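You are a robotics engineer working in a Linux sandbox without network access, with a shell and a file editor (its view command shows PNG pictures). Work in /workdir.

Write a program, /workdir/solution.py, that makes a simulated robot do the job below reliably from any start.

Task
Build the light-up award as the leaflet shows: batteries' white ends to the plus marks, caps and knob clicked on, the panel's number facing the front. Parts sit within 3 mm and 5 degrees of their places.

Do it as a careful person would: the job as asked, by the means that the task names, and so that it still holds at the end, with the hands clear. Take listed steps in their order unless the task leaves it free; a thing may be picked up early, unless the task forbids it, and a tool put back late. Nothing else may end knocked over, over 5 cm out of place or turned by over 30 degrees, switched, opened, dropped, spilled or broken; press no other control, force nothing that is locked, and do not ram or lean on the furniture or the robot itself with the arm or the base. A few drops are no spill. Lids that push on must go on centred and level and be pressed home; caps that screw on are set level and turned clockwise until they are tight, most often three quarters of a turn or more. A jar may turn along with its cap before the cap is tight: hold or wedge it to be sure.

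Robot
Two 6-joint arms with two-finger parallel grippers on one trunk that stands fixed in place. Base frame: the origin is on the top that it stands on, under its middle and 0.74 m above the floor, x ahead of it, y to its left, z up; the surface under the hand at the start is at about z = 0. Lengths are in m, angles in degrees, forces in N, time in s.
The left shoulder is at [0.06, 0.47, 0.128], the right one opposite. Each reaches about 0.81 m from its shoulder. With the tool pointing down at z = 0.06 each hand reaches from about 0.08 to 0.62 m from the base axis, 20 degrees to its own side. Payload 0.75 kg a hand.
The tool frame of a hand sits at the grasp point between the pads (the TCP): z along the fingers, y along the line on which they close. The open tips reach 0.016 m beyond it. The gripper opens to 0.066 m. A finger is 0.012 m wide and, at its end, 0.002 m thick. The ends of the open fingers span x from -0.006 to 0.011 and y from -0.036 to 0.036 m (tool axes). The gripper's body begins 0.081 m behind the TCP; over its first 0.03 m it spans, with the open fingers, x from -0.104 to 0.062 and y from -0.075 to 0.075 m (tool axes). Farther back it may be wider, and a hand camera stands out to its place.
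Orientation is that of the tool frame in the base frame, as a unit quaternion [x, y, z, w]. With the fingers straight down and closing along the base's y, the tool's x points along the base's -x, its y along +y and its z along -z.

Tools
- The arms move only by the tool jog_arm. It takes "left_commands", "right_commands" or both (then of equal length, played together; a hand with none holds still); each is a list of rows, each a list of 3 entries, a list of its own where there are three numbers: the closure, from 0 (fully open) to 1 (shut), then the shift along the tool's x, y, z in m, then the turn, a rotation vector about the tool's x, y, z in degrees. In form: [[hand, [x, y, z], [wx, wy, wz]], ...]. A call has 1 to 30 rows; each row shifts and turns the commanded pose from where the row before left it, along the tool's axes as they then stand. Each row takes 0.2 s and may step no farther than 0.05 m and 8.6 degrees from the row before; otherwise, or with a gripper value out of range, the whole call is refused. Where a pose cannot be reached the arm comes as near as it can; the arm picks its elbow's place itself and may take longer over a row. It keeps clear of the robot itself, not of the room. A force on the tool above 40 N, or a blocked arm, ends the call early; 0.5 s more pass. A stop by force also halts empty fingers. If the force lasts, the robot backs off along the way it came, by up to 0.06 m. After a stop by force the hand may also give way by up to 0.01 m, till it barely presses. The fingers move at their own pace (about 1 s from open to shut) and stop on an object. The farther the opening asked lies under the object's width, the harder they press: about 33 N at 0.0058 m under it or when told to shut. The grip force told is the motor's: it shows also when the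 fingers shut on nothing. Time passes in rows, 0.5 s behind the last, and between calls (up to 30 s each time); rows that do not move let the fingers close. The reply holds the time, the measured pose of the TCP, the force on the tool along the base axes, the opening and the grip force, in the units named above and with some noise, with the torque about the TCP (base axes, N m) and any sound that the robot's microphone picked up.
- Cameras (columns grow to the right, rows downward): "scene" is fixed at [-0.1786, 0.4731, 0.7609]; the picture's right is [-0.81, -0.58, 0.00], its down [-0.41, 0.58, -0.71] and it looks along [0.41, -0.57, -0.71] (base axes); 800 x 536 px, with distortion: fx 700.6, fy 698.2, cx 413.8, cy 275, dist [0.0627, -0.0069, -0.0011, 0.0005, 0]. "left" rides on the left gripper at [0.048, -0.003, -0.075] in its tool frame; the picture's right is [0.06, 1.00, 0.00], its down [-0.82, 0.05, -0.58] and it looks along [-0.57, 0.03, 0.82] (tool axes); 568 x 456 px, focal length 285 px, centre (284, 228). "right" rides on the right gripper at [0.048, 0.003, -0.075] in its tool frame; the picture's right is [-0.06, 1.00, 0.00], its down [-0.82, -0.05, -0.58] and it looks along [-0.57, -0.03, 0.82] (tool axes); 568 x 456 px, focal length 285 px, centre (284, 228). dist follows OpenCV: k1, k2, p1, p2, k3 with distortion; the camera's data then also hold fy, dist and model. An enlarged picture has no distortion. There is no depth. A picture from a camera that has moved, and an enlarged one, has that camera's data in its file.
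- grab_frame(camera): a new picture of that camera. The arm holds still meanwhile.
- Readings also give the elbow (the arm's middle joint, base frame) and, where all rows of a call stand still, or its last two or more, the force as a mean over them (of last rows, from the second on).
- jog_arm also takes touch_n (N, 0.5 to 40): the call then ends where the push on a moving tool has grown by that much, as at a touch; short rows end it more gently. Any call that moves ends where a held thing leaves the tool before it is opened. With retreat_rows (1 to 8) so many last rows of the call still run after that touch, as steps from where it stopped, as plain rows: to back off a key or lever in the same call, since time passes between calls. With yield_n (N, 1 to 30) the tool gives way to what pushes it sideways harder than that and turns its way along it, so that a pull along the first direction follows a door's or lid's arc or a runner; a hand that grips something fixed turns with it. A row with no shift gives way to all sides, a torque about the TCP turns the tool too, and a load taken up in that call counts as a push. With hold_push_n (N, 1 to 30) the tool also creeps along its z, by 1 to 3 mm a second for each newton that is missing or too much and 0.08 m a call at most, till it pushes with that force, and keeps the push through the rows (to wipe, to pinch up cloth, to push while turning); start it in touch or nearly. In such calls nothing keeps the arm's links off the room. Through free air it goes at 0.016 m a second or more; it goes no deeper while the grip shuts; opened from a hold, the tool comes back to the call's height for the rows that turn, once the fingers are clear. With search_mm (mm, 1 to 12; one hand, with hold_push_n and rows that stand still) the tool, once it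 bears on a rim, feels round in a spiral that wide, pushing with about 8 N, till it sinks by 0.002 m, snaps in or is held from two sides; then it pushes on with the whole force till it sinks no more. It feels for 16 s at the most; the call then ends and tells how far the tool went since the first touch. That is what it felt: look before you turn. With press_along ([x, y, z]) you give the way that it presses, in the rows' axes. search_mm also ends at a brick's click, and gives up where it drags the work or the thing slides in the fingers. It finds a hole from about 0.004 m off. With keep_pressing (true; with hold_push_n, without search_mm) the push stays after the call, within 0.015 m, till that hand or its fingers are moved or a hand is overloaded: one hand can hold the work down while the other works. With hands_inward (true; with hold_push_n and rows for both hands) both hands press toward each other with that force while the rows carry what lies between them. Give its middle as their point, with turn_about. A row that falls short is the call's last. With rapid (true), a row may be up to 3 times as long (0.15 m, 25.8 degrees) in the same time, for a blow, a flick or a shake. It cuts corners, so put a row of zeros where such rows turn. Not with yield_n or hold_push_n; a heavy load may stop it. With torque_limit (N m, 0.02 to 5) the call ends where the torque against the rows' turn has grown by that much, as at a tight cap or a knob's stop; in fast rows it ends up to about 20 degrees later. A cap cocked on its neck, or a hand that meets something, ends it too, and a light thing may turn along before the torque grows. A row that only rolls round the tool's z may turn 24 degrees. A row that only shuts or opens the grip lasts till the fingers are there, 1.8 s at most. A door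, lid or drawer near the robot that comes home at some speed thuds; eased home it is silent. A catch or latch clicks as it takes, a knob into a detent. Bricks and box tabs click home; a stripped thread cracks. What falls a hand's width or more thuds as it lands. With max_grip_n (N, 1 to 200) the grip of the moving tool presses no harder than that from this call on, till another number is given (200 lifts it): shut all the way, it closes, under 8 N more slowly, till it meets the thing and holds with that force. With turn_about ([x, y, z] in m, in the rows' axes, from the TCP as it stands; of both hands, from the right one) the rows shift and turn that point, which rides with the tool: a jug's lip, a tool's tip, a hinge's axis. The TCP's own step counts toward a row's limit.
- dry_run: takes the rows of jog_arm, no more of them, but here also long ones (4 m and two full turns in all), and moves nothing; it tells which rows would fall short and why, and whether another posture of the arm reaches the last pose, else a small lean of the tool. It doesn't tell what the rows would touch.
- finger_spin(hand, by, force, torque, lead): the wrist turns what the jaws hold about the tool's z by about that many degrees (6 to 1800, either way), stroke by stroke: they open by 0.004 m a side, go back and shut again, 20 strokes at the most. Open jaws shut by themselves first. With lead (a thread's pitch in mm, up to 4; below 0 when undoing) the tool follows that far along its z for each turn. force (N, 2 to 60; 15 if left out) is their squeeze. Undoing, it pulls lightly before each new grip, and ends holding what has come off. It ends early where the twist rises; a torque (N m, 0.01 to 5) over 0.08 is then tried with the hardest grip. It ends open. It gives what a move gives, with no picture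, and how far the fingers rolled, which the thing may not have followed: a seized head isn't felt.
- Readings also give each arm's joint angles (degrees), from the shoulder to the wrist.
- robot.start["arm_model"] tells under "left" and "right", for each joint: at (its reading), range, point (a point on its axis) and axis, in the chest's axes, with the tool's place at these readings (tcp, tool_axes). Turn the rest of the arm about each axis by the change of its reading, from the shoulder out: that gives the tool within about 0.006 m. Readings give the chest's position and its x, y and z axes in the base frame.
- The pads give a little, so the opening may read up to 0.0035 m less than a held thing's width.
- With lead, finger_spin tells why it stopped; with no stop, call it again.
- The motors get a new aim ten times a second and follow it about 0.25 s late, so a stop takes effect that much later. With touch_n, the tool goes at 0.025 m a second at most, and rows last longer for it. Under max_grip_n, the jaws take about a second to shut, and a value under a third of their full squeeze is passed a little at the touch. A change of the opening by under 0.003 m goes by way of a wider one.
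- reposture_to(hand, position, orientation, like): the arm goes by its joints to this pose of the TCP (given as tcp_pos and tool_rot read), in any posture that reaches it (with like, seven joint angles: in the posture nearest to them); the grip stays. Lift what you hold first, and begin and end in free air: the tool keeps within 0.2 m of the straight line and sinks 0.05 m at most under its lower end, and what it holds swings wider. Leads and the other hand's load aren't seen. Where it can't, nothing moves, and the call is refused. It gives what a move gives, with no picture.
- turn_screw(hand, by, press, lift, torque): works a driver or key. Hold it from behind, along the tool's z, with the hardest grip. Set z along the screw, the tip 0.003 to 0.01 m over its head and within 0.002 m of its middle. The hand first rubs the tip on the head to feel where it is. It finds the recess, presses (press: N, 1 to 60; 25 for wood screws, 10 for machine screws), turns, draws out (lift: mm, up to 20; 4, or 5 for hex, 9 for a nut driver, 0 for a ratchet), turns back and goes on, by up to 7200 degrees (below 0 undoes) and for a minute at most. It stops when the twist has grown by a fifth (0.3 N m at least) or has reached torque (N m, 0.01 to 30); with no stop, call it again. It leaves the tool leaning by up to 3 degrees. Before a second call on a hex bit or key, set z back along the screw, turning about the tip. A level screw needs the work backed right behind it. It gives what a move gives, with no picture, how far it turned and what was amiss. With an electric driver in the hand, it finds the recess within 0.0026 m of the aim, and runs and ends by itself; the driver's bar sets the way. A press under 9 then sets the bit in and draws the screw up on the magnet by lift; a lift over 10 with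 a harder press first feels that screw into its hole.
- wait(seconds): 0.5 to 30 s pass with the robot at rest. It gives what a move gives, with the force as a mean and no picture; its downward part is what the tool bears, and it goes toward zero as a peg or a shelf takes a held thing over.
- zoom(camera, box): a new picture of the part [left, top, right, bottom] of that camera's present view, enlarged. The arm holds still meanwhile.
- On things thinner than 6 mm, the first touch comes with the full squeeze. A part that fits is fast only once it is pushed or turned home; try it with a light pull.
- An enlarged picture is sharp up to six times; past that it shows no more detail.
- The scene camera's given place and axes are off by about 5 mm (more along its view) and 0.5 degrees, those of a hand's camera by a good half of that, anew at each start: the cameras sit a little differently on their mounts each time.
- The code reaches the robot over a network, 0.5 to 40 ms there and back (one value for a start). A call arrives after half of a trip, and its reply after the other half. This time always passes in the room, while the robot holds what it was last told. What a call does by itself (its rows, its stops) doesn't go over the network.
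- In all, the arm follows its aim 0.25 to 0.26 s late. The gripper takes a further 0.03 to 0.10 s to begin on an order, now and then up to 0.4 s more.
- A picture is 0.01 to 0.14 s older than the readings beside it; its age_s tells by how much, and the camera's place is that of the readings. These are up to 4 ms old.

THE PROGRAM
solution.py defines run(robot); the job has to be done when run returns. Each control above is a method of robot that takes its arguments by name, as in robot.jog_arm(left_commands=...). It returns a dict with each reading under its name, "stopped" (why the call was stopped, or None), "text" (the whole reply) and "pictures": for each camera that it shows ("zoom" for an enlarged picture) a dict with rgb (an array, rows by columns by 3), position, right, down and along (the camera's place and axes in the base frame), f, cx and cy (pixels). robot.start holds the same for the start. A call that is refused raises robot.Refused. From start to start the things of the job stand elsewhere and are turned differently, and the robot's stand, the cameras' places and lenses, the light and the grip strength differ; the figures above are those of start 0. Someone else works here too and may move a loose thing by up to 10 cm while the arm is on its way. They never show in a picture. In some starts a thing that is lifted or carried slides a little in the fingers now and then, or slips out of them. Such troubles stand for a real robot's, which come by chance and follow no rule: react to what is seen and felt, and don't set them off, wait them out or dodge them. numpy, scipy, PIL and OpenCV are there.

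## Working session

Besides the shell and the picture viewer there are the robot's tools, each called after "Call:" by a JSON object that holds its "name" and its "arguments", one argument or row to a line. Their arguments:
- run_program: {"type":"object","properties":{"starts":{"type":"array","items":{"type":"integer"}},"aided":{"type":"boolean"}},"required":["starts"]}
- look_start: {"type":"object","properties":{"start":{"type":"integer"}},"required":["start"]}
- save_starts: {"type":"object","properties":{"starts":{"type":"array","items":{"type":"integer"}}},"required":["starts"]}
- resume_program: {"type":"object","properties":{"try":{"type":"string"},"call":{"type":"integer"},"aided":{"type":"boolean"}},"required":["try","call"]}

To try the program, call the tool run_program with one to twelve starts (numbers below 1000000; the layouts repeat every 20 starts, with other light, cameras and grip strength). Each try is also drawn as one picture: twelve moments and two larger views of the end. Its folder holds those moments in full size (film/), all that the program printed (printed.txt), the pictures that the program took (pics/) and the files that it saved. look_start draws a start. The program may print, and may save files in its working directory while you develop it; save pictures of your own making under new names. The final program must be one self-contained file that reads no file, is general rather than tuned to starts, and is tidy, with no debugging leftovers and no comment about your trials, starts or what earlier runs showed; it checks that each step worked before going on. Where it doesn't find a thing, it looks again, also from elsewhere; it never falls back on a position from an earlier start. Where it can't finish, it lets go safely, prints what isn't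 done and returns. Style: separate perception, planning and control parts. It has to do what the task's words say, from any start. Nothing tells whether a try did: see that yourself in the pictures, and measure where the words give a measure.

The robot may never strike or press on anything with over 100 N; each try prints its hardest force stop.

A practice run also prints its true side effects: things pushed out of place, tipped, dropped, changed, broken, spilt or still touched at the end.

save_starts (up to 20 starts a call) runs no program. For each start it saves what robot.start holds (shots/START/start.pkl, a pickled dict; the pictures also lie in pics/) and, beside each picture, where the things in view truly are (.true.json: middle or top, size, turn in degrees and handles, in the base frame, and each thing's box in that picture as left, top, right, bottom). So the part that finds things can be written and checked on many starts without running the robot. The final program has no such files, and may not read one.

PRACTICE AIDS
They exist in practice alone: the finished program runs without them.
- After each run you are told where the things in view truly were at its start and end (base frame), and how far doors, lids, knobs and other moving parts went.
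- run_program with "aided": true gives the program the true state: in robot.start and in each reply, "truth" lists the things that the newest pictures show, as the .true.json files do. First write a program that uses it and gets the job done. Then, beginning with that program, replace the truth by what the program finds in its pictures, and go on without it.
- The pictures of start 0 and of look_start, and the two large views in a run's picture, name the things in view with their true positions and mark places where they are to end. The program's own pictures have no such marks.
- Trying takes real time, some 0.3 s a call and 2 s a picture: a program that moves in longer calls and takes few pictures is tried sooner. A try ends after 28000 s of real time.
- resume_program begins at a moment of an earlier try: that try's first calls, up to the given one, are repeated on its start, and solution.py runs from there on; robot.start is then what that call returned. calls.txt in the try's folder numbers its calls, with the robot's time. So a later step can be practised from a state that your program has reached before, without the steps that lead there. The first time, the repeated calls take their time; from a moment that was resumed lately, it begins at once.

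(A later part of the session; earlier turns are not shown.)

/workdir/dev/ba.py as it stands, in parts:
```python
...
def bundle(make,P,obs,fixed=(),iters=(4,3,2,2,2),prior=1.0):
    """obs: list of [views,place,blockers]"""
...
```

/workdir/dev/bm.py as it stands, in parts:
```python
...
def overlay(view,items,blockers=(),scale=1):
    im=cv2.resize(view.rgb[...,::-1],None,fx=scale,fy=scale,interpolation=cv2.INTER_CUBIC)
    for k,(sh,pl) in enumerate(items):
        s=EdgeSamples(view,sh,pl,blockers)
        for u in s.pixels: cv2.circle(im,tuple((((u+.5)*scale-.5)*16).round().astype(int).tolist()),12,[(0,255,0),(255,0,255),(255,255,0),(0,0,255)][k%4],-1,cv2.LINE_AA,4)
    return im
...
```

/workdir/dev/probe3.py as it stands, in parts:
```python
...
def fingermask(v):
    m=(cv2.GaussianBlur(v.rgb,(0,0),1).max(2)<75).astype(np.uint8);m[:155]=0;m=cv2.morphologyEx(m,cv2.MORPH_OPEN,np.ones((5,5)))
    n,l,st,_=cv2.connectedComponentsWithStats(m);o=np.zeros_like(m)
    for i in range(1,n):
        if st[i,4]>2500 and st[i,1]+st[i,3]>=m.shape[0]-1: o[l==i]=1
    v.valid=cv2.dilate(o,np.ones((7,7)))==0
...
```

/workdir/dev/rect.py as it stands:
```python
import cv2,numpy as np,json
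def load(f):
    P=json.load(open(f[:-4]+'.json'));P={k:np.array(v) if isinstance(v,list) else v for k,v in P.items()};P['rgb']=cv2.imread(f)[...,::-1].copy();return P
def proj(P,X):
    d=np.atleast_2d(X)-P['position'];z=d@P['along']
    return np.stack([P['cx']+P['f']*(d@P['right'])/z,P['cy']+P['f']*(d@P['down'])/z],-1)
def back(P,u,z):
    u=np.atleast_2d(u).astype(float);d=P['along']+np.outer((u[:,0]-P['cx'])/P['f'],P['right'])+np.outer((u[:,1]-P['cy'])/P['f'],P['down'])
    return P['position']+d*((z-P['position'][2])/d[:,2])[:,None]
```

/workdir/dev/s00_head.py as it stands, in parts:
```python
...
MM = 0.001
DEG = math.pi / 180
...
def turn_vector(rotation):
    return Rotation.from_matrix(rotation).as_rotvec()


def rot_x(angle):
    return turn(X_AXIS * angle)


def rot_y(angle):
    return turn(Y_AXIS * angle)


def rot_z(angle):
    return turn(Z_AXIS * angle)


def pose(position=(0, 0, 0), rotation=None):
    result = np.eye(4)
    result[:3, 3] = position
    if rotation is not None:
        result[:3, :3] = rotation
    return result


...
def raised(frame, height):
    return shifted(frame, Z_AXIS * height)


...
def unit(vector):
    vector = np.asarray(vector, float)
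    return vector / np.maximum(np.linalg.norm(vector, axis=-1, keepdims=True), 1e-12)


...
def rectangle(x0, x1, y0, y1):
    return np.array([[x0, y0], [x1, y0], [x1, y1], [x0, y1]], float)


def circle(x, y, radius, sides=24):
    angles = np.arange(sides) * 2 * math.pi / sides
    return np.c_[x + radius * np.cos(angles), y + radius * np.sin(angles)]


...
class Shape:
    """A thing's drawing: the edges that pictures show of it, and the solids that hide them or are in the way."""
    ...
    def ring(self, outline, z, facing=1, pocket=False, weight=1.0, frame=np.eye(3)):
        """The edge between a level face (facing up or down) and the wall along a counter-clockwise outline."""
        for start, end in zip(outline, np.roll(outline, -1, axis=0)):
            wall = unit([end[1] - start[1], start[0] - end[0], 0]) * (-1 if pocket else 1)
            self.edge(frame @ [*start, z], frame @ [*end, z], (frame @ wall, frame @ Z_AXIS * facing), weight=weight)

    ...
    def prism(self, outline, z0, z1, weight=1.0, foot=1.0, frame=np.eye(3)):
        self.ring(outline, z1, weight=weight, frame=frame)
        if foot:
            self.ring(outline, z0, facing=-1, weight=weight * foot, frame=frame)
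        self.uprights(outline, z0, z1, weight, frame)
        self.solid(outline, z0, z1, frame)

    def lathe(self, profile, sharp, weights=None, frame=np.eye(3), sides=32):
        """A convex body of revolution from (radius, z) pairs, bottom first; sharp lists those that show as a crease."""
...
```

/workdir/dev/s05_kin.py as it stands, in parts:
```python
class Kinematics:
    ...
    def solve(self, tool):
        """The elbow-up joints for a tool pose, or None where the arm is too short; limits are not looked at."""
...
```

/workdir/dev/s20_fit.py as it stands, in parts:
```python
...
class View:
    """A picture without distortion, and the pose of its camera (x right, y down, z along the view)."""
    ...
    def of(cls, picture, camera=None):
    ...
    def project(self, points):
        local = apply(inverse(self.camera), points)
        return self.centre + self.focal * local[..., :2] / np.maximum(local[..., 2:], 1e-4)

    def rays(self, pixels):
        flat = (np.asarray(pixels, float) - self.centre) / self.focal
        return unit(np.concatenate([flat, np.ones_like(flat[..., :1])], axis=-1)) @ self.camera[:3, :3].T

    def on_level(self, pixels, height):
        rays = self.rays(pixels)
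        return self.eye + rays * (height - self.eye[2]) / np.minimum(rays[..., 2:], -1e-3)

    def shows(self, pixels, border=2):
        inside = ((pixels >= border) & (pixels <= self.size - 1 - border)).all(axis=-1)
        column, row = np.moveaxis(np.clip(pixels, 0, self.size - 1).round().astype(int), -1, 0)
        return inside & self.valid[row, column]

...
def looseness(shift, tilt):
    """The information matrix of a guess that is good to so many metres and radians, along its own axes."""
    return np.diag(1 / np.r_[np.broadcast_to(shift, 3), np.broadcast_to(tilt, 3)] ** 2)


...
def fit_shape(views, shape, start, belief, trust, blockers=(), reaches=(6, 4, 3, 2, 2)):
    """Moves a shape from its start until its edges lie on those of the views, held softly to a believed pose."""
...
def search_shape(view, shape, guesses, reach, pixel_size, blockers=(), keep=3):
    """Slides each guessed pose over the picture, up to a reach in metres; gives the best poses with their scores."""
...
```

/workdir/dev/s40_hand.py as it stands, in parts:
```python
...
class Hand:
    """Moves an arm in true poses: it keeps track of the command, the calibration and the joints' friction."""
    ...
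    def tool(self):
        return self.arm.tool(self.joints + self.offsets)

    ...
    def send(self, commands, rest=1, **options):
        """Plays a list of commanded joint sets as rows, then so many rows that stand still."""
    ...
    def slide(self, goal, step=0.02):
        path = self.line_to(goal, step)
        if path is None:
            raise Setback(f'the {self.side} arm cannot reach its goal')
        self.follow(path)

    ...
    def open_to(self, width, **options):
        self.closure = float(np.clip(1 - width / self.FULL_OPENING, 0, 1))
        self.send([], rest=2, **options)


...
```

View /workdir/a.png

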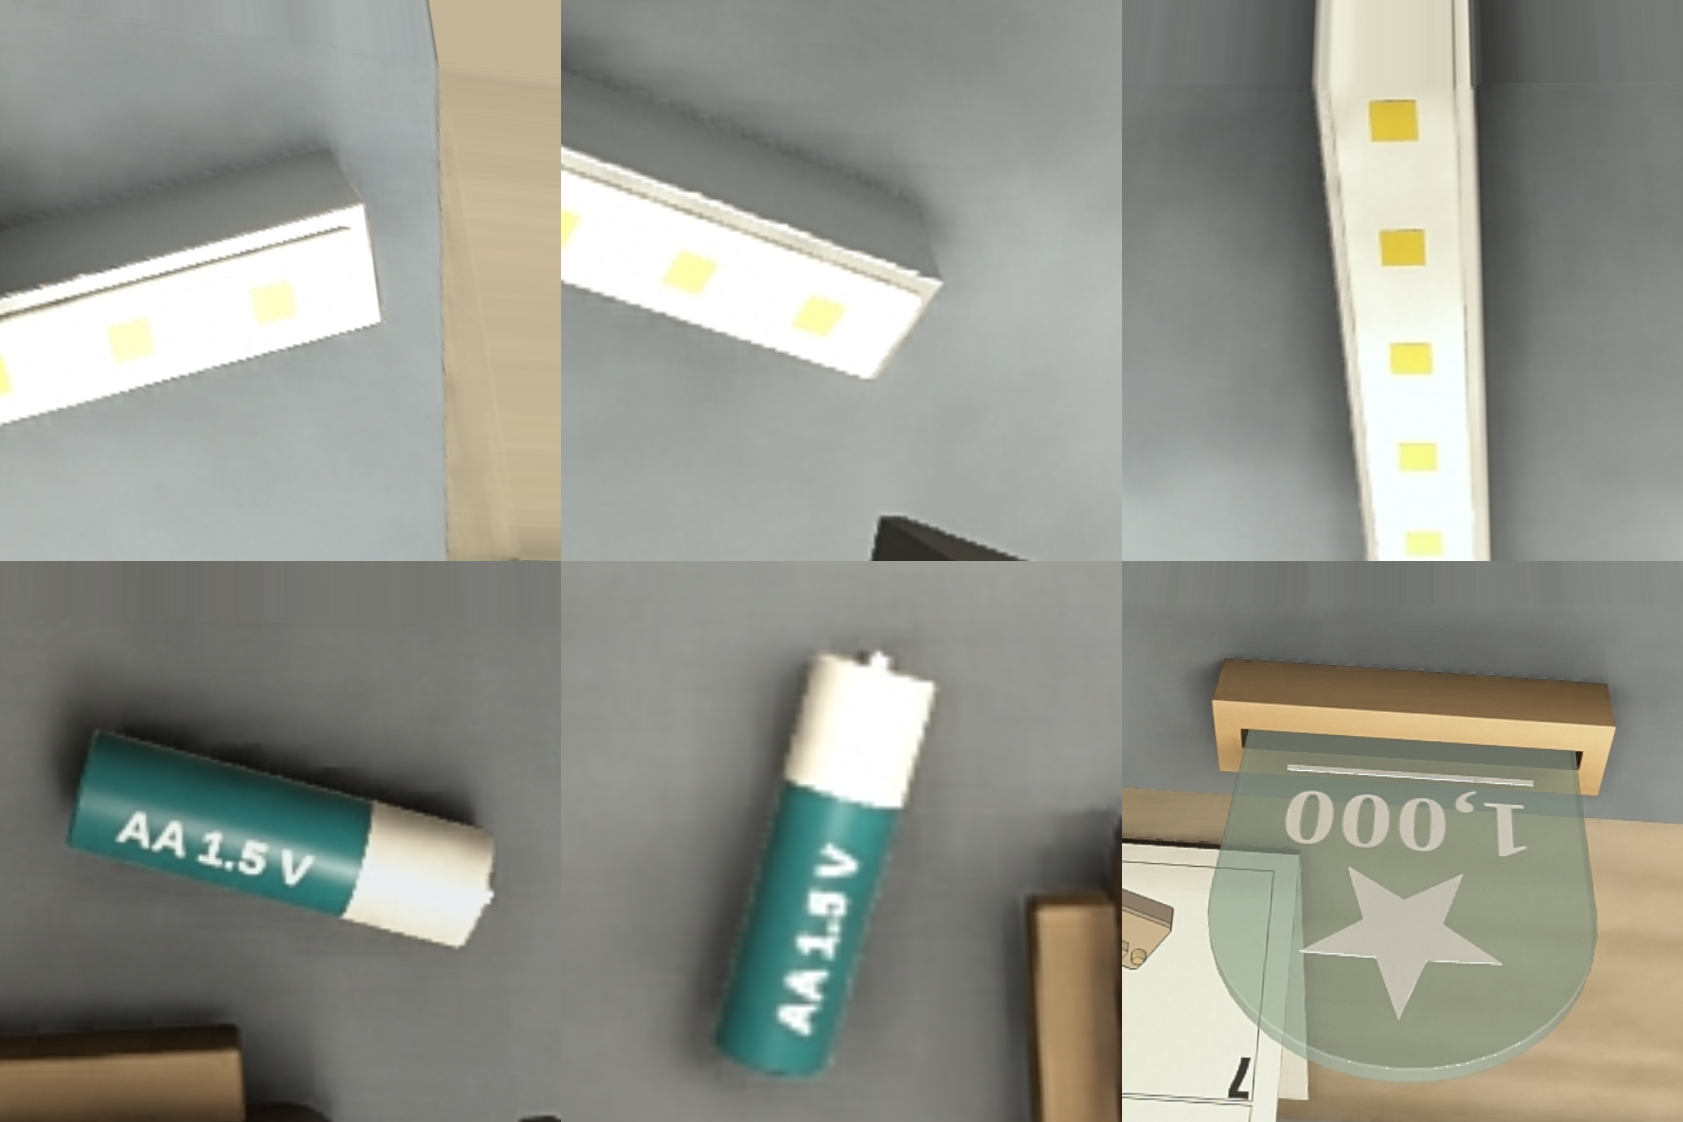

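```bash
cd /workdir/dev; cat > t14.py <<'E'
from ba import *
import ba
from rect import load
L=pickle.load(open('../runs/006_start5/log.pkl','rb'))
class N:
    def __init__(s,p): s.__dict__.update(p)
def zv(i,a=2,b=3):
    v=View(*L[i][a]);fingermask(v);z=View(*L[i][b])
    g=np.moveaxis(np.mgrid[:456,:568][::-1],0,-1);z.valid=v.shows(v.project(z.eye+z.rays(g)),0);return z
def bar(p):
    n=N(p);s=Shape(2);s.prism(rectangle(-n.w,n.w,-60,60),0,n.h)
    for k in range(8): s.ring(rectangle(-n.l,n.l,(k-3.5)*n.p-n.l,(k-3.5)*n.p+n.l),n.H)
    return s
ALONG_Y=rot_x(math.pi/2)
def bat(p):
    n=N(p);s=Shape(1.5);s.lathe([(7,-n.a),(7,n.b),(7,n.a)],(0,1,2),frame=ALONG_Y);return s
UP=np.array([[0,0,-1],[-1,0,0],[0,1,0]],float)
def panel(p):
    n=N(p);s=Shape(3)
    a=np.linspace(0,math.pi,25)
    s.prism(np.vstack([[(-50,0),(50,0)],np.c_[50*np.cos(a),134-n.e+n.e*np.sin(a)]]),-n.t,n.t,frame=UP)
    a=np.arange(10)*math.pi/5+math.pi/2;r=np.tile([n.r1,n.r2],5)
    s.ring(np.c_[r*np.cos(a),n.sz+r*np.sin(a)],n.t+.2,frame=UP)
    s.ring(rectangle(-n.lw,n.lw,n.l0,n.l1),n.t+.2,frame=UP)
    return s
def stand(p):
    n=N(p);s=Shape(2.5);s.prism(rectangle(-n.x,n.x,-n.y,n.y),0,n.h);s.ring(rectangle(-n.sx,n.sx,-n.sy,n.sy),n.h,pocket=True);return s
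def both(p):
    s=panel(p);t=stand(p);s.edges=np.vstack([s.edges,t.edges]);s.solids=t.solids;return s
ims=[]
ba.looseness=lambda a,b,old=ba.looseness:old(a,.01)
sv=View.of(load('../runs/002_start13/pics/013_zoom.png'))
bv=[zv(3,6,7),zv(1,6,7)];c=bv[0].on_level([302,76],.022)
for make,P,vs,Bs in((bar,dict(w=7,h=15,H=16,l=2,p=14),[zv(i) for i in(23,24,25,26)],[pose([.188,.309,.015],rot_z(96*DEG))]*4),
   (bat,dict(a=24.5,b=10.5),bv,[pose(c,rot_z(-105*DEG))]*2),
   (both,dict(e=50,t=3,r1=26,r2=10.5,sz=95,lw=34,l0=36,l1=38,x=14,y=60,h=22,sx=4,sy=51),[zv(i) for i in(27,28,29,30)]+[sv],[pose([.392,.25,.015])]*4+[pose([.442,.35,.015])])):
    obs=[]
    for z,B in zip(vs,Bs):
        r=search_shape(z,make(P),[B@pose(rotation=rot_z(a*DEG)) for a in(range(-20,21,4) if make is bat else [0])],.015 if z is sv else .006,.0005)[0]
        f=fit_shape([z],make(P),r[1],r[1],looseness(.005,.01),reaches=(12,10,8,6,4,3));print(round(r[0],2),round(f.support,2),f.place[:3,3]*1e3,turn_vector(f.place[:3,:3])/DEG)
        obs.append([[z],f.place,()])
    P=bundle(make,P,obs,iters=(10,8,8,6,5,4,3,3,3),prior=3)
    for o in obs: print(o[1][:3,3]*1e3,turn_vector(o[1][:3,:3])/DEG)
    ims+=[cv2.resize(overlay(o[0][0],[(make(P),o[1])]),(568,456)) for o in obs]
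cv2.imwrite('../a.png',np.vstack([np.hstack([ims[k] for k in r]) for r in((1,3,4),(7,9,10))]))
E
python t14.py | grep -v median
```

```text
0.55 0.8 [189.39 308.92   8.21] [ 0.11  0.32 95.86]
0.54 0.59 [186.1  308.79  13.62] [-0.15  1.07 96.03]
0.48 0.7 [185.9  309.27  13.81] [ 1.72 -1.09 95.6 ]
0.56 0.92 [187.13 308.61  13.82] [-0.38 -0.09 96.06]
w=6.81(0.03) h=15.39(0.20) H=17.78(0.23) l=2.02(0.03) p=14.05(0.03)
[187.   308.77  11.34] [-0.51 -1.05 95.84]
[186.   309.98  12.84] [ 2.1  -2.2  95.58]
[185.8  309.24  13.49] [ 1.16 -1.36 95.92]
[184.67 308.53  14.4 ] [ 0.6   0.47 96.03]
0.55 0.81 [ 213.19 -131.47   23.74] [   0.21   -0.19 -108.54]
0.36 0.94 [ 215.7  -130.79   16.42] [   0.22   -0.12 -108.77]
a=23.60(0.16) b=9.09(0.14)
[ 213.33 -133.13   30.1 ] [   0.42   -0.39 -108.37]
[ 212.54 -131.24   29.32] [  -0.12    0.32 -108.13]
0.51 0.84 [390.62 251.32  13.87] [0.2  0.14 0.04]
0.49 0.87 [389.96 251.25  14.9 ] [-0.15  0.33  0.05]
0.42 0.76 [390.75 251.06  14.96] [ 0.51 -0.12  0.19]
0.5 0.83 [389.88 251.57  15.37] [0.42 0.69 0.25]
0.49 0.82 [442.55 347.15  13.53] [-0.5   0.05 -0.32]
e=49.22(0.30) t=2.89(0.02) r1=26.97(0.24) r2=10.76(0.10) sz=95.63(0.09) lw=36.21(0.22) l0=35.41(0.11) l1=38.25(0.11) x=13.97(0.02) y=59.99(0.06) h=21.52(0.07) sx=4.00(0.02) sy=52.29(0.09)
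[390.58 251.29  14.45] [0.13 0.05 0.05]
[389.97 251.35  15.13] [0.03 0.26 0.08]
[390.75 251.17  15.42] [ 0.32 -0.22  0.18]
[390.15 251.58  15.55] [0.38 0.3  0.2 ]
[442.99 347.74  12.87] [-0.31 -0.08 -0.22]
```

```bash
cd /workdir/dev; cat > t15.py <<'E'
from ba import *
from scipy.optimize import least_squares
L=pickle.load(open('../runs/006_start5/log.pkl','rb'))
def hv(i,k):
    e=L[i];v=View(*e[k]);v.camera=e[4].copy();return v
for i in(1,18): print(L[i][4][:3,3]*1e3)
def tri(obs):
    def f(p): return np.concatenate([hv(i,k).project(np.array([p[0],s*(p[1]+L[i][3]*500),p[2]])*MM)-u for i,k,s,u in obs])
    r=least_squares(f,[0,0,10]);print(r.x,np.abs(r.fun).max())
tri([(1,7,1,(474,154)),(1,7,-1,(101,179)),(3,7,1,(371,161)),(3,7,-1,(202,172)),(18,7,1,(467,178)),(18,7,-1,(115,156)),(20,7,1,(373,173)),(20,7,-1,(214,162))])
tri([(1,7,1,(467,200)),(1,7,-1,(114,227)),(3,7,1,(369,210)),(3,7,-1,(208,221)),(18,7,1,(455,226)),(20,7,1,(365,221)),(20,7,-1,(215,209))])
cv2.imwrite('../a.png',np.vstack([np.hstack([L[i][6][0] for i in r]) for r in((1,3,2),(18,20,19))])[...,::-1].astype(np.float32).__pow__(.6).__mul__(255**.4).astype(np.uint8))
E
python t15.py
```

```text
[ 46.32   2.63 -73.68]
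[ 50.08  -4.13 -78.98]
[ 8.17  0.32 17.  ] 6.218680350625618
[-1.57  0.21 16.44] 4.732697307187948
```

View /workdir/a.png

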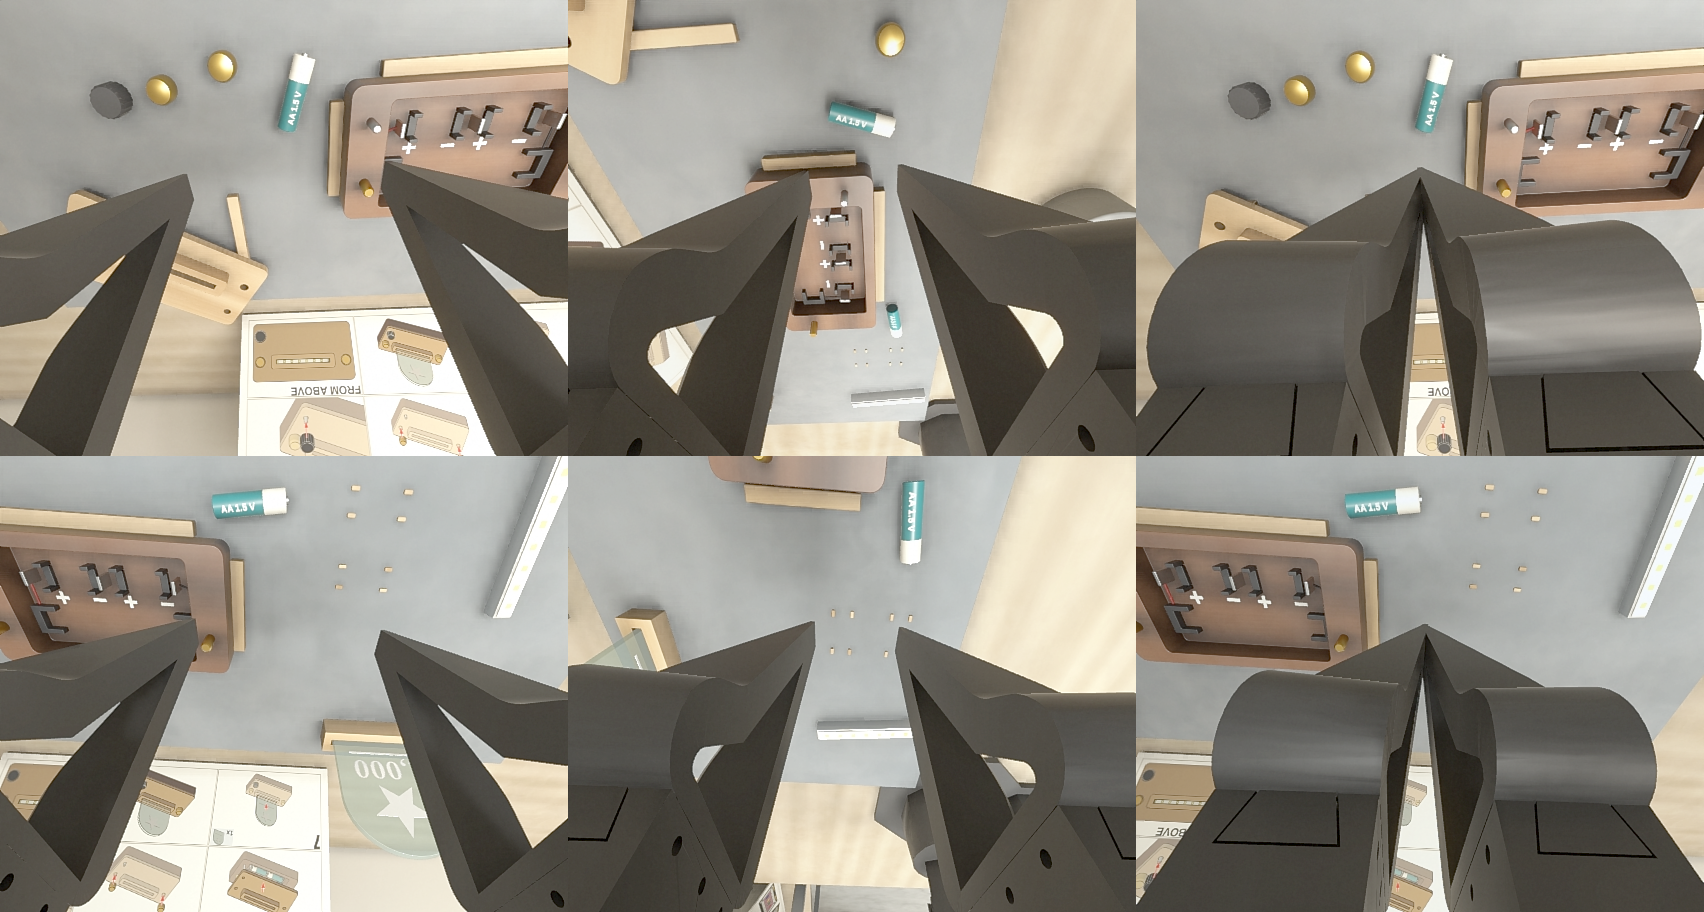

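```bash
cd /workdir/dev; cat > t16.py <<'E'
from ba import *
from scipy.optimize import least_squares
L=pickle.load(open('../runs/006_start5/log.pkl','rb'))
def hv(i,k):
    e=L[i];v=View(*e[k]);v.camera=e[4].copy();return v
def tri(obs):
    def f(p): return np.concatenate([hv(i,k).project(np.array([p[0],s*(p[1]+L[i][3]*500),p[2]])*MM)-u for i,k,s,u in obs])
    r=least_squares(f,[0,0,-10]);print(r.x,np.abs(r.fun).max())
tri([(1,6,-1,(167,221)),(1,6,1,(405,206)),(3,6,-1,(227,218)),(3,6,1,(343,208)),(18,6,-1,(176,204)),(18,6,1,(397,217)),(20,6,-1,(237,208)),(20,6,1,(342,214))])
tri([(3,6,-1,(158,251)),(3,6,1,(417,229)),(1,6,-1,(22,262)),(20,6,-1,(168,227)),(20,6,1,(402,245)),(18,6,-1,(52,222)),(18,6,1,(520,256))])
# hole bottom far corner, far edge bottom
tri([(18,6,-1,(80,421)),(18,6,1,(478,434)),(20,6,-1,(183,425)),(20,6,1,(392,437))])
# seam between round part and slope, inner
tri([(20,6,-1,(103,331)),(20,6,1,(495,351)),(19,6,-1,(252,343)),(19,6,1,(350,347)),(3,6,-1,(45,384)),(3,6,1,(528,378))])
tri([(19,6,-1,(88,332)),(19,6,1,(510,351)),(2,6,-1,(22,384)),(2,6,1,(555,372))])
tri([(19,6,-1,(120,214)),(19,6,1,(468,232)),(2,6,-1,(95,241)),(2,6,1,(475,221))])
def line(obs,z):
    # point at height z that lies on given image lines
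    def f(p):
        o=[]
        for i,k,s,a,b in obs:
            u=hv(i,k).project(np.array([p[0],s*(p[1]+L[i][3]*500),z])*MM);d=unit(np.subtract(b,a));o.append((u-a)@[d[1],-d[0]])
        return o
    r=least_squares(f,[0,0]);print(z,r.x,np.abs(r.fun).max())
for z in(16,-20,-50):
  line([(1,6,-1,(194,199),(112,455)),(1,6,1,(382,185),(515,455)),(3,6,-1,(243,196),(197,440)),(3,6,1,(329,191),(382,440)),(18,6,-1,(196,183),(107,420)),(18,6,1,(374,198),(447,425)),(20,6,-1,(247,191),(193,425)),(20,6,1,(327,195),(366,425))],z)
for z in(16,-20,-40):
  line([(1,6,-1,(185,174),(0,232)),(1,6,1,(388,160),(568,194)),(3,6,-1,(237,172),(57,248)),(3,6,1,(333,165),(510,222)),(2,6,-1,(281,169),(142,241)),(2,6,1,(288,168),(410,229)),(18,6,-1,(191,161),(0,199)),(18,6,1,(384,175),(568,232)),(20,6,-1,(242,165),(85,222)),(20,6,1,(335,171),(475,238))],z)
E
python t16.py
```

```text
[ 2.52  1.76 -3.18] 3.7928896279582034
[ 21.44   4.53 -41.63] 17.552461415811592
[-11.81   4.69 -56.97] 4.802953920246409
[ 21.94   5.81 -61.11] 11.88918174085211
[ 19.46  25.21 -59.59] 9.593627268858427
[ 15.13  36.81 -29.08] 6.521451496323266
16 [-0.3   0.05] 4.342132230433611
-20 [-8.41  1.27] 8.804578291108083
-50 [-15.62   2.47] 17.870970914915556
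16 [ 8.82 -0.19] 3.8574741141728635
-20 [18.14  9.89] 6.442648853583816
-40 [23.23 15.72] 10.139582088226936
```

```bash
cd /workdir/dev; cat p1.py p2.py | cut -c1-260; ls ../runs/003_start0 ../runs/005_start0; sed -n 1,60p ../runs/006_start5/printed.txt | cut -c1-220
```

```text
def run(robot):
    B=np.array([0.257,0,0.04]);S=robot.start['pictures']['scene']
    L,R=A(robot,'left'),A(robot,'right');rng=np.random.default_rng(1)
    L.go([0.33,0.40,0.28],D);R.go([0.33,-0.4,0.28],D)
    sz=[robot.zoom(camera='scene',box=boxof(S,corners(B,[.11,.2,.05]),1.1))['pictures']['zoom']]
    for a,sg in((R,-1),(L,1)):
        for k in range(16):
            yaw=[0,0,0,0,30,-30,60,-60,90,-90,0,0,0,0,-sg*140,0][k]
            tilt=[0,0,20,-10,0,10,0,10,0,0,0,15,30,0,0,0][k]
            Rm=rz(r_(yaw))@ry(r_(tilt))@D
            if k in(10,11): Rm=rx(r_([15,-15][k-10]))@Rm
            dist=[.22,.15,.2,.2,.17,.17,.17,.17,.17,.17,.17,.17,.17,.13,.17,.22][k]
            cam=Rm@[0.048,0,-0.075];look=Rm@[-np.sin(r_(10)),0,np.cos(r_(10))]
            p=B-look*dist-cam
            a.go(p,Rm,tail=2)
            e=a.rec(k)
            e['zoom']=robot.zoom(camera=a.h,box=boxof(e['pic'],corners(B,[.11,.2,.04]),1.1))['pictures']['zoom']
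        a.go([0.33,sg*0.3,0.28],D);a.go([0.33,sg*0.40,0.28],D)
    pickle.dump((L.log+R.log,sz),open('log.pkl','wb'))
def run(robot):
    B=np.array([0.257,0,0.04]);S=robot.start['pictures']['scene']
    L,R=A(robot,'left'),A(robot,'right');rng=np.random.default_rng(1)
    L.go(pose([0.33,0.42,0.26],D));R.go(pose([0.33,-0.42,0.26],D))
    sz=[robot.zoom(camera='scene',box=boxof(S,corners(B,[.11,.2,.05]),1.1))['pictures']['zoom']]
    for a,sg in((R,-1),(L,1)):
        k=0;a.go(pose([0.28,sg*0.1,0.24],D))
        while k<26:
            yaw=rng.uniform(-70,70)
            Rm=turn(np.r_[rng.uniform(-30,30,2)*DEG*(k%2),0])@rot_z(yaw*DEG)@D
            cam=Rm@[0.048,0,-0.075];look=Rm@unit([-.2,rng.uniform(-.3,.3),1])
            T=pose(B-look*rng.uniform(.19,.28)-cam,Rm)
            if T[2,3]<.12 or a.go(T) is None: continue
            a.rec(k);k+=1
        a.go(pose([0.28,sg*0.03,0.17],D),tail=3);a.rec('s')
        for j in range(6):
            for d in(1.5,1,-1,-1,-1,-1,1,1.5):
                q=a.q.copy();q[j]+=d*DEG*[.6,1.2,1,1,1,1][j];a.goq(q,n=2,tail=3)
                a.rec('j%d'%j,full=j in(0,3,4,5) or d!=-1)
        a.go(pose([0.28,sg*0.1,0.24],D));a.go(pose([0.33,sg*0.42,0.26],D))
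    pickle.dump((L.log+R.log,sz,L.hist,R.hist),open('log.pkl','wb'))
../runs/003_start0:
calls.txt
film
film.png
pics
printed.txt
solution.py

../runs/005_start0:
calls.txt
film
film.png
log.pkl
pics
printed.txt
solution.py
right cal 100.084887643491 [ 1.42  0.4  -0.28 -4.16 -0.79 -1.62] [-1.5 -0.2  1.1]
right first [-0.56  0.53 -3.45] ok True n 5 [-0.5 -1.4 -1.7][ 0.4  0.2 -1.1][ 0.5 -0.5  0.2][-0.7 -0.2 -0.2][0.2 0.1 0.7][-0.1 -0.3 -0.5]
right first [-0.67  1.15  6.79] ok True n 4 [-0.2 -0.5  2.1][ 0.3 -0.   3.4][0.3 0.5 4. ][ 0.2  0.  -1.4][ 0.  -1.  -0.9][ 0.2 -0.1  0.6]
right first [-0.38 -0.4   5.15] ok True n 3 [ 0.6 -0.4 -1.5][ 1.2 -0.7 -1.9][-0.7  0.5 -1.2][-0.8  0.2 -3.9][-0.6  0.7 -3.1][-0.3  0.5 -2.4]
right first [ 0.39 -0.21  6.39] ok True n 9 [-0.9  0.3 -7.2][-0.2 -0.3 -2.6][ 0.3 -0.  -1.4][0.4 0.6 3.1][-0.4  0.5  2.6][-0.1  0.7  6. ]
right first [-0.78  1.48 -6.18] ok True n 3 [-0.1 -1.4 -0.7][ 0.3 -1.2 -0. ][-0.4 -0.4 -0.7][-0.1  0.6 -0.2][-0.3  0.1 -0.3][-1.  -0.2 -0.7]
right first [-0.1   1.42  7.45] ok False n 15 [-0.  -0.5  3.3][0.3 0.3 2.4][0.2 0.2 2.5][ 0.2 -0.7 -0.4][ 0.  -0.5  1.2][0.1 1.7 1.9]
right first [ 0.5  -1.41 -6.66] ok True n 2 [-0.3  0.9  0.3][-0.1  0.2  1.6][-0.6 -0.3 -0.3][-0.3  1.2  2.5][-0.6  0.  -1.4][-0.8 -0.1 -0.8]
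right first [-0.24 -0.64 -1.54] ok True n 6 [-0.2 -0.1 -1.2][ 0.5  0.7 -0.2][-0.1 -0.   1.5][-0.1 -0.  -1.3][ 0.  -1.  -1.5][ 0.2 -0.5 -0.2]
left cal 31.664625589810655 [ 0.89 -0.07  0.03 -1.64  0.61  0.86] [ 1.5 -2.  -4.1]
left first [-0.54  0.56 -0.98] ok False n 15 [-0.  -1.1  1.9][0.  0.5 1.5][-0.1 -0.2  2.5][-0.5  0.1 -0.6][ 1.  -0.3  0.2][ 0.4  0.3 -1.9]
left first [-0.92 -0.49 -2.53] ok True n 10 [-0.4  2.  -3.2][ 0.8 -0.1 -0.8][-0.3 -0.1 -0. ][ 0.1 -0.8  2.3][-0.1  1.  -0. ][-0.1  0.  -0.6]
left first [-0.39  0.51  2.11] ok True n 5 [ 0.  -0.4  0.8][ 0.1 -0.7  0.4][ 0.1 -0.3  2.6][-0.1  0.6 -3.7][-0.3  0.4 -0.3][-0.2 -0.4 -1.4]
left first [ 0.59 -1.49 -2.87] ok True n 9 [-0.9  1.  -1.6][-0.6  0.4  0.4][-0.5  0.  -1.7][-0.1  0.8 -4. ][ 0.1 -1.3  0. ][ 0.3 -0.7 -1.5]
left first [-1.32  1.38 -2.91] ok True n 6 [ 0.6  0.8 -0.9][-0.4  0.3 -2.5][-0.2  0.3  0.4][0.  0.2 0.1][ 0.3 -0.9  0.6][ 0.1 -0.5  0.3]
left first [-0.79 -1.06 -2.05] ok False n 15 [ 0.1  0.8 -1.7][-1.2 -0.3  0.8][-0.7 -0.3 -0. ][-0.5 -0.1 -2.3][ 1.4 -0.2  0. ][ 0.2 -0.   2.9]
left first [-1.3   1.65 -1.29] ok False n 15 [-0.5  1.2 -0.5][-0.1  0.6 -1.2][-0.  -0.1  1.4][-0.1  0.1 -0.9][-0.4  0.3 -0.3][ 0.8 -0.3 -0.1]
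left first [ 0.79 -0.58  6.59] ok False n 15 [0.5 0.5 0.9][2.  0.2 3.9][ 0.4 -0.1 -2. ][-1.6  0.3 -3.8][-0.5 -0.6  2.6][ 0.9 -0.5 -0.3]
```

```bash
cd /workdir/dev; cat > p4.py <<'E'
import pickle
D=rot_y(np.pi)
def run(robot):
    L,R=Hand(robot,'left'),Hand(robot,'right');out=[]
    L.slide(pose([0.33,0.42,0.26],D));R.slide(pose([0.33,-0.42,0.26],D))
    a=R
    def rec(tag): out.append((tag,a.command.copy(),a.joints.copy(),a.force.copy()))
    a.slide(pose([0.28,-0.08,0.26],D));a.slide(pose([0.28,-0.08,0.16],D))
    for j in(1,2,0,4,3):
        for d,n in(((.1,36),(-.1,36),(.5,10),(-.5,10)) if j in(1,2) else ((.06,20),(-.06,20))):
            for k in range(n):
                q=a.command.copy();q[j]+=d*DEG;a.send([q]);rec(j)
        for k in range(4): a.send([]);rec(j)
    T=pose([0.17,0.0,0.16],D);a.slide(T);a.open_to(0);a.slide(pose([0.17,0.0,0.055],D))
    for k in range(22):
        a.send([a.arm.solve(raised(a.arm.tool(a.command),-.003))],rest=2);rec('press')
        if a.force[2]>24: break
    for k in range(22):
        a.send([a.arm.solve(raised(a.arm.tool(a.command),.003))],rest=2);rec('press')
    r=robot.jog_arm(right_commands=[[0,[0,0,0],[0,0,0]]]*2,max_grip_n=20);print(r['text']);print(list(r))
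    pickle.dump(out,open('log.pkl','wb'))
E
cat s00_head.py s05_kin.py s10_kit.py s20_fit.py s40_hand.py p4.py > ../solution.py; python - <<'E'
import json,glob
for s in range(20):
    d=json.load(open(f'/workdir/shots/{s}/pics/000_scene.true.json'))
    d=d if isinstance(d,list) else d['things']
    print(s,' | '.join('%s %.0f,%.0f,%.0f/%.0f'%(t['name'].split()[-1][:4],*[1000*c for c in t['centre']],t['yaw']) for t in sorted(d,key=lambda t:t['name']) if 'board' not in t['name']))
E
```

```text
0 knob 206,-292,23/-56 | cap 199,-165,22/152 | cap 192,-240,22/-90 | pane 392,250,82/-90 | bar 349,-19,23/-111 | base 257,0,38/-90 | leaf 569,-22,133/-92 | cove 308,-314,33/93 | batt 351,218,22/-109 | batt 253,266,22/111
1 knob 292,-410,23/-90 | cap 278,-276,22/111 | cap 292,-340,22/-90 | pane 492,150,82/-90 | bar 284,208,23/-130 | base 357,-100,38/-90 | leaf 664,-113,133/-90 | cove 433,-433,32/-142 | batt 185,113,7/-52 | batt 180,-191,7/64
2 knob 192,-310,23/-90 | cap 192,-180,22/-90 | cap 191,-256,22/91 | pane 392,250,82/-90 | bar 298,159,23/-42 | base 257,0,38/-90 | leaf 558,19,133/-91 | cove 329,-319,33/-147 | batt 405,126,22/28 | batt 145,-113,22/164
3 knob 192,-310,23/-90 | cap 174,-90,22/68 | cap 192,-240,22/-90 | pane 392,250,82/-90 | bar 365,65,23/83 | base 257,0,38/-90 | leaf 558,0,133/-90 | cove 338,-319,33/30 | batt 134,-48,22/-6 | batt 175,259,22/68
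4 knob 192,-310,23/-90 | cap 191,-141,22/-69 | cap 201,-228,22/51 | pane 392,250,82/-90 | bar 346,-79,23/82 | base 257,0,38/-90 | leaf 563,-48,133/-92 | cove 352,-323,33/73 | batt 473,279,7/-70 | batt 365,91,22/161
5 knob 208,-263,23/81 | cap 192,-180,22/-90 | cap 204,-226,22/-99 | pane 392,250,82/-90 | bar 188,309,23/6 | cove 368,-271,34/57 | batt 212,-131,22/162 | batt 182,112,22/98
6 knob 292,-410,23/-90 | cap 277,-164,22/89 | cap 292,-340,22/-90 | pane 492,150,82/-90 | bar 574,209,7/77 | base 357,-100,38/-90 | leaf 661,-88,133/-92 | cove 432,-386,34/139 | batt 263,-87,22/162 | batt 397,174,22/-139
7 knob 192,-310,23/-90 | cap 193,-207,22/104 | cap 192,-240,22/-90 | pane 392,250,82/-90 | bar 343,172,23/-96 | base 257,0,38/-90 | leaf 577,18,133/-92 | cove 310,-226,34/89 | batt 227,291,22/49 | batt 426,131,22/-132
8 knob 292,-310,23/-90 | cap 279,-98,22/-100 | cap 292,-240,22/-90 | pane 492,250,82/-90 | bar 184,238,7/67 | base 357,0,38/-90 | leaf 675,38,133/-91 | cove 428,-315,33/-127 | batt 535,143,22/11 | batt 231,136,22/-164
9 knob 304,-220,23/149 | cap 285,-34,22/-119 | cap 304,-85,22/82 | pane 492,350,82/-90 | bar 427,410,23/48 | base 357,100,38/-90 | leaf 656,94,133/-91 | cove 451,-119,34/94 | batt 220,246,22/-14 | batt 155,274,7/-73
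10 knob 292,-410,23/-90 | cap 279,-278,22/-172 | cap 292,-340,22/-90 | pane 492,150,82/-90 | bar 422,203,23/113 | base 357,-100,38/-90 | leaf 660,-90,133/-89 | cove 465,-316,34/-91 | batt 476,29,22/24 | batt 254,-141,22/-68
11 knob 284,-365,23/70 | cap 273,-202,22/-74 | cap 284,-249,22/-62 | pane 492,150,82/-90 | bar 234,174,23/-46 | base 357,-100,38/-90 | leaf 667,-54,133/-87 | cove 379,-443,31/84 | batt 517,-48,22/-40 | batt 489,20,22/5
12 knob 230,-229,23/6 | cap 242,-80,22/-90 | cap 242,-140,22/-90 | pane 442,350,82/-90 | bar 143,256,7/-96 | base 307,100,38/-90 | leaf 617,68,133/-90 | cove 390,-235,32/53 | batt 432,122,22/-21 | batt 396,61,22/-149
13 knob 228,-219,23/-148 | cap 228,-65,22/-124 | cap 242,-140,22/-90 | pane 442,350,82/-90 | bar 311,394,23/-130 | cove 335,-150,33/-79 | batt 345,273,22/72 | batt 168,201,22/-139
14 knob 292,-410,23/-90 | cap 282,-234,22/-54 | cap 292,-340,22/-90 | pane 492,150,82/-90 | bar 408,196,23/-103 | base 357,-100,38/-90 | leaf 659,-129,133/-89 | cove 420,-326,32/12 | batt 464,31,22/-142 | batt 509,-138,22/-89
15 knob 202,-321,23/96 | cap 196,-209,22/-141 | cap 197,-257,22/81 | pane 392,250,82/-90 | bar 355,99,23/108 | base 257,0,38/-90 | leaf 573,81,133/-92 | cove 333,-173,33/170 | batt 436,150,22/-76 | batt 261,232,22/-132
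16 knob 242,-410,23/-90 | cap 233,-216,22/-92 | cap 230,-350,22/-166 | pane 442,150,82/-90 | bar 446,-83,23/-103 | base 307,-100,38/-90 | leaf 622,-81,133/-91 | cove 378,-440,32/-106 | batt 366,233,22/176 | batt 405,-193,22/0
17 knob 192,-310,23/-90 | cap 200,-131,22/84 | cap 192,-240,22/-90 | pane 392,250,82/-90 | bar 426,295,23/82 | base 257,0,38/-90 | leaf 572,0,133/-90 | cove 307,-208,34/87 | batt 434,188,22/-172 | batt 403,10,22/-37
18 knob 293,-383,23/40 | cap 311,-250,22/93 | cap 292,-340,22/-90 | pane 492,150,82/-90 | bar 504,-104,23/-54 | base 357,-100,38/-90 | leaf 672,-77,133/-89 | cove 432,-345,34/-90 | batt 518,50,22/-151 | batt 364,217,22/122
19 knob 183,-287,23/-147 | cap 189,-159,22/-81 | cap 178,-209,22/75 | pane 392,250,82/-90 | bar 364,-24,23/-56 | base 257,0,38/-90 | leaf 571,38,133/-90 | cove 334,-344,31/-178 | batt 174,-89,22/-78 | batt 162,163,22/41
```

Call:
{"name": "run_program", "arguments": {
  "starts": [7,15]
}}

```text
start 7: the program ran to its end; ended at 360 s after 368 calls; force stops 0; side effects: none; picture: runs/007_start7/film.png
truly, at the start (base frame, m): led bar middle [0.343, 0.172, 0.023], turned -96.0 degrees; slotted cover middle [0.31, -0.226, 0.034], turned 89.0 degrees; engraved panel middle [0.392, 0.25, 0.082], turned -90.0 degrees; teal battery middle [0.227, 0.291, 0.022], turned 49.0 degrees; teal battery middle [0.426, 0.131, 0.022], turned -132.0 degrees; dome cap middle [0.193, -0.207, 0.022], turned 104.0 degrees; dome cap middle [0.192, -0.24, 0.022], turned -90.0 degrees; dimmer knob middle [0.192, -0.31, 0.023], turned -90.0 degrees; light base middle [0.257, 0.0, 0.038], turned -90.0 degrees; light kit board middle [0.277, 0.0, 0.019], turned -90.0 degrees; light-up award leaflet middle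 [0.577, 0.018, 0.133], turned -92.0 degrees
truly, at the end (base frame, m): led bar middle [0.343, 0.172, 0.023], turned -96.0 degrees; slotted cover middle [0.31, -0.226, 0.034], turned 89.0 degrees; engraved panel middle [0.392, 0.25, 0.082], turned -90.0 degrees; teal battery middle [0.227, 0.291, 0.022], turned 49.0 degrees; teal battery middle [0.426, 0.131, 0.022], turned -132.0 degrees; light base middle [0.257, 0.0, 0.038], turned -90.0 degrees; light kit board middle [0.277, 0.0, 0.019], turned -90.0 degrees; light-up award leaflet middle [0.577, 0.018, 0.133], turned -92.0 degrees
time: 359.9
left_tcp_pos: [0.3246, 0.4217, 0.2652]
left_tool_rot: [-0.002, 1.0, -0.005, 0.01]
left_force: [0.5, 0.2, -0.5]
left_mean force: [0.23, 0.23, -0.1]
left_ft_torque: [0.01, 0.03, 0.04]
left_width: 0.066
left_gripper_force: 0.1
left_joint angles: [10.0, -17.4, 0.0, 101.2, 0.4, 95.2, 10.2]
left_elbow: [0.0271, 0.476, 0.432]
right_tcp_pos: [0.1689, -0.0032, 0.0597]
right_tool_rot: [-0.004, 1.0, -0.022, 0.001]
right_force: [0.5, 3.3, -3.0]
right_mean force: [0.54, 1.63, -3.09]
right_ft_torque: [-0.05, -0.02, 0.06]
right_width: 0.066
right_gripper_force: 0.0
right_joint angles: [77.2, 30.5, 0.0, 78.4, -0.7, 73.5, 76.8]
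right_elbow: [0.1051, -0.272, 0.356]
right joints allow a turn about the tool's z of: [90.0, -250.0]
chest position: [-0.0002, 0.0, 0.1278]
chest axes: [[1.0, 0.0, 0.0], [0.0, 1.0, 0.0], [0.0, 0.0, 1.0]]
['stopped', 'text', 'time', 'left_tcp_pos', 'left_tool_rot', 'left_force', 'left_mean force', 'left_ft_torque', 'left_width', 'left_gripper_force', 'left_joint angles', 'left_elbow', 'right_tcp_pos', 'right_tool_rot', 'right_force', 'right_mean force', 'right_ft_torque', 'right_width', 'right_gripper_force', 'right_joint angles', 'right_elbow', "right joints allow a turn about the tool's z of", 'chest position', 'chest axes', 'pictures']

start 15: the program ran to its end; ended at 349 s after 366 calls; force stops 0; side effects: none; picture: runs/007_start15/film.png
truly, at the start (base frame, m): led bar middle [0.355, 0.099, 0.023], turned 108.0 degrees; slotted cover middle [0.333, -0.173, 0.033], turned 170.0 degrees; engraved panel middle [0.392, 0.25, 0.082], turned -90.0 degrees; teal battery middle [0.436, 0.15, 0.022], turned -76.0 degrees; teal battery middle [0.261, 0.232, 0.022], turned -132.0 degrees; dome cap middle [0.196, -0.209, 0.022], turned -141.0 degrees; dome cap middle [0.197, -0.257, 0.022], turned 81.0 degrees; dimmer knob middle [0.202, -0.321, 0.023], turned 96.0 degrees; light base middle [0.257, 0.0, 0.038], turned -90.0 degrees; light kit board middle [0.277, 0.0, 0.019], turned -90.0 degrees; light-up award leaflet middle [0.573, 0.081, 0.133], turned -92.0 degrees
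truly, at the end (base frame, m): led bar middle [0.355, 0.099, 0.023], turned 108.0 degrees; slotted cover middle [0.333, -0.173, 0.033], turned 170.0 degrees; engraved panel middle [0.392, 0.25, 0.082], turned -90.0 degrees; teal battery middle [0.436, 0.15, 0.022], turned -76.0 degrees; teal battery middle [0.261, 0.232, 0.022], turned -132.0 degrees; dome cap middle [0.196, -0.209, 0.022], turned -141.0 degrees; dome cap middle [0.197, -0.257, 0.022], turned 81.0 degrees; dimmer knob middle [0.202, -0.321, 0.023], turned 96.0 degrees; light base middle [0.257, 0.0, 0.038], turned -90.0 degrees; light kit board middle [0.277, 0.0, 0.019], turned -90.0 degrees; light-up award leaflet middle [0.573, 0.081, 0.133], turned -92.0 degrees
time: 349.1
left_tcp_pos: [0.326, 0.4223, 0.2648]
left_tool_rot: [0.001, 1.0, -0.004, 0.009]
left_force: [0.1, -0.9, -0.5]
left_mean force: [0.02, -0.32, 0.01]
left_ft_torque: [0.03, 0.0, -0.01]
left_width: 0.066
left_gripper_force: 0.0
left_joint angles: [9.9, -17.2, 0.0, 101.0, 0.3, 95.1, 9.8]
left_elbow: [0.0289, 0.4752, 0.4317]
right_tcp_pos: [0.1698, -0.0058, 0.0655]
right_tool_rot: [0.001, 1.0, -0.021, -0.003]
right_force: [0.9, -0.3, -3.4]
right_mean force: [-0.35, 0.13, -3.96]
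right_ft_torque: [0.17, -0.07, 0.0]
right_width: 0.066
right_gripper_force: 0.1
right_joint angles: [76.8, 29.7, 0.0, 78.5, -0.2, 74.2, 76.8]
right_elbow: [0.1061, -0.2749, 0.3591]
right joints allow a turn about the tool's z of: [90.0, -250.0]
chest position: [0.0001, 0.0003, 0.1281]
chest axes: [[1.0, 0.0, 0.0], [0.0, 1.0, 0.0], [0.0, 0.0, 1.0]]
['stopped', 'text', 'time', 'left_tcp_pos', 'left_tool_rot', 'left_force', 'left_mean force', 'left_ft_torque', 'left_width', 'left_gripper_force', 'left_joint angles', 'left_elbow', 'right_tcp_pos', 'right_tool_rot', 'right_force', 'right_mean force', 'right_ft_torque', 'right_width', 'right_gripper_force', 'right_joint angles', 'right_elbow', "right joints allow a turn about the tool's z of", 'chest position', 'chest axes', 'pictures']
```

```bash
cd /workdir/dev; cat > plot.py <<'E'
import cv2,numpy as np
def plot(series,w=620,h=240,title=''):
    im=np.full((h,w,3),255,np.uint8);A=np.concatenate([np.ravel(s) for s in series]);lo,hi=A.min(),A.max()+1e-9
    for k,s in enumerate(series):
        p=np.c_[np.linspace(35,w-5,len(s)),h-8-(np.array(s)-lo)/(hi-lo)*(h-24)].astype(np.int32)
        c=[(200,0,0),(0,0,220),(0,150,0),(0,150,200),(150,0,150)][k%5];cv2.polylines(im,[p],False,c,1,cv2.LINE_AA)
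        for u in p: cv2.circle(im,tuple(u.tolist()),2,c,-1)
    cv2.putText(im,'%.2f  %s'%(hi,title),(0,12),0,.45,(0,0,0));cv2.putText(im,'%.2f'%lo,(0,h-2),0,.45,(0,0,0));return im
E
cat > t17.py <<'E'
from bm import *
from plot import plot
cols=[]
for s in(7,15):
    L=pickle.load(open(f'../runs/007_start{s}/log.pkl','rb'));ims=[]
    for j in(1,2,0,4):
        E=[e for e in L if e[0]==j];c=np.array([e[1][j] for e in E])/DEG;q=np.array([e[2][j] for e in E])/DEG
        ims.append(plot([c-c[0],q-c[0]],w=900,title=f'joint {j}'))
    cols.append(np.vstack(ims))
    if s==7:
      for e in [e for e in L if e[0]=='press'][::2]: print((e[2]-e[1])/DEG,e[3])
cv2.imwrite('../a.png',np.hstack(cols))
E
python t17.py
```

```text
[ 0.07 -0.81 -0.34 -0.61  0.27  0.31] [0.36 2.11 3.23]
[ 0.1  -0.89 -0.23 -0.62  0.24  0.28] [0.7  2.72 3.11]
[ 0.11 -0.74 -0.47 -0.61  0.33  0.29] [0.43 2.76 3.29]
[ 0.09 -0.84 -0.34 -0.62  0.28  0.28] [0.96 2.45 2.77]
[ 0.08 -0.82 -0.48 -0.63  0.49  0.28] [0.09 1.   6.3 ]
[ 0.07 -1.39 -0.74 -0.61  1.23  0.21] [-0.03 -0.62 17.83]
[ 0.07 -2.12 -0.71 -0.6   1.62  0.15] [-1.06 -5.35 23.54]
[ 0.07 -2.21 -0.54 -0.6   1.4   0.04] [-1.23 -7.45 22.87]
[ 0.07 -1.69 -0.21 -0.6   0.55  0.04] [-0.52 -3.49 14.32]
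[ 0.07 -1.13  0.04 -0.6  -0.12  0.15] [-1.46 -6.5   3.16]
[ 0.07 -0.57  0.31 -0.59 -0.12  0.15] [-1.13 -6.55  0.41]
[ 0.07 -0.08  0.39 -0.61  0.03  0.16] [-1.83 -7.66 -1.64]
[ 0.09  0.4   0.31 -0.59 -0.02  0.15] [-1.35 -6.48 -2.11]
[ 0.07  0.8   0.56 -0.6  -0.13  0.15] [-1.2  -3.85 -3.27]
[ 0.08  1.21  0.41 -0.58 -0.05  0.15] [-0.32 -1.83 -3.71]
[ 0.1   1.45  0.45 -0.57  0.04  0.15] [-0.26 -1.84 -4.74]
[ 0.11  1.44  0.53 -0.6  -0.05  0.16] [-0.33 -1.44 -4.49]
[ 0.12  1.6   0.27 -0.6   0.02  0.16] [-0.28 -1.61 -4.82]
```

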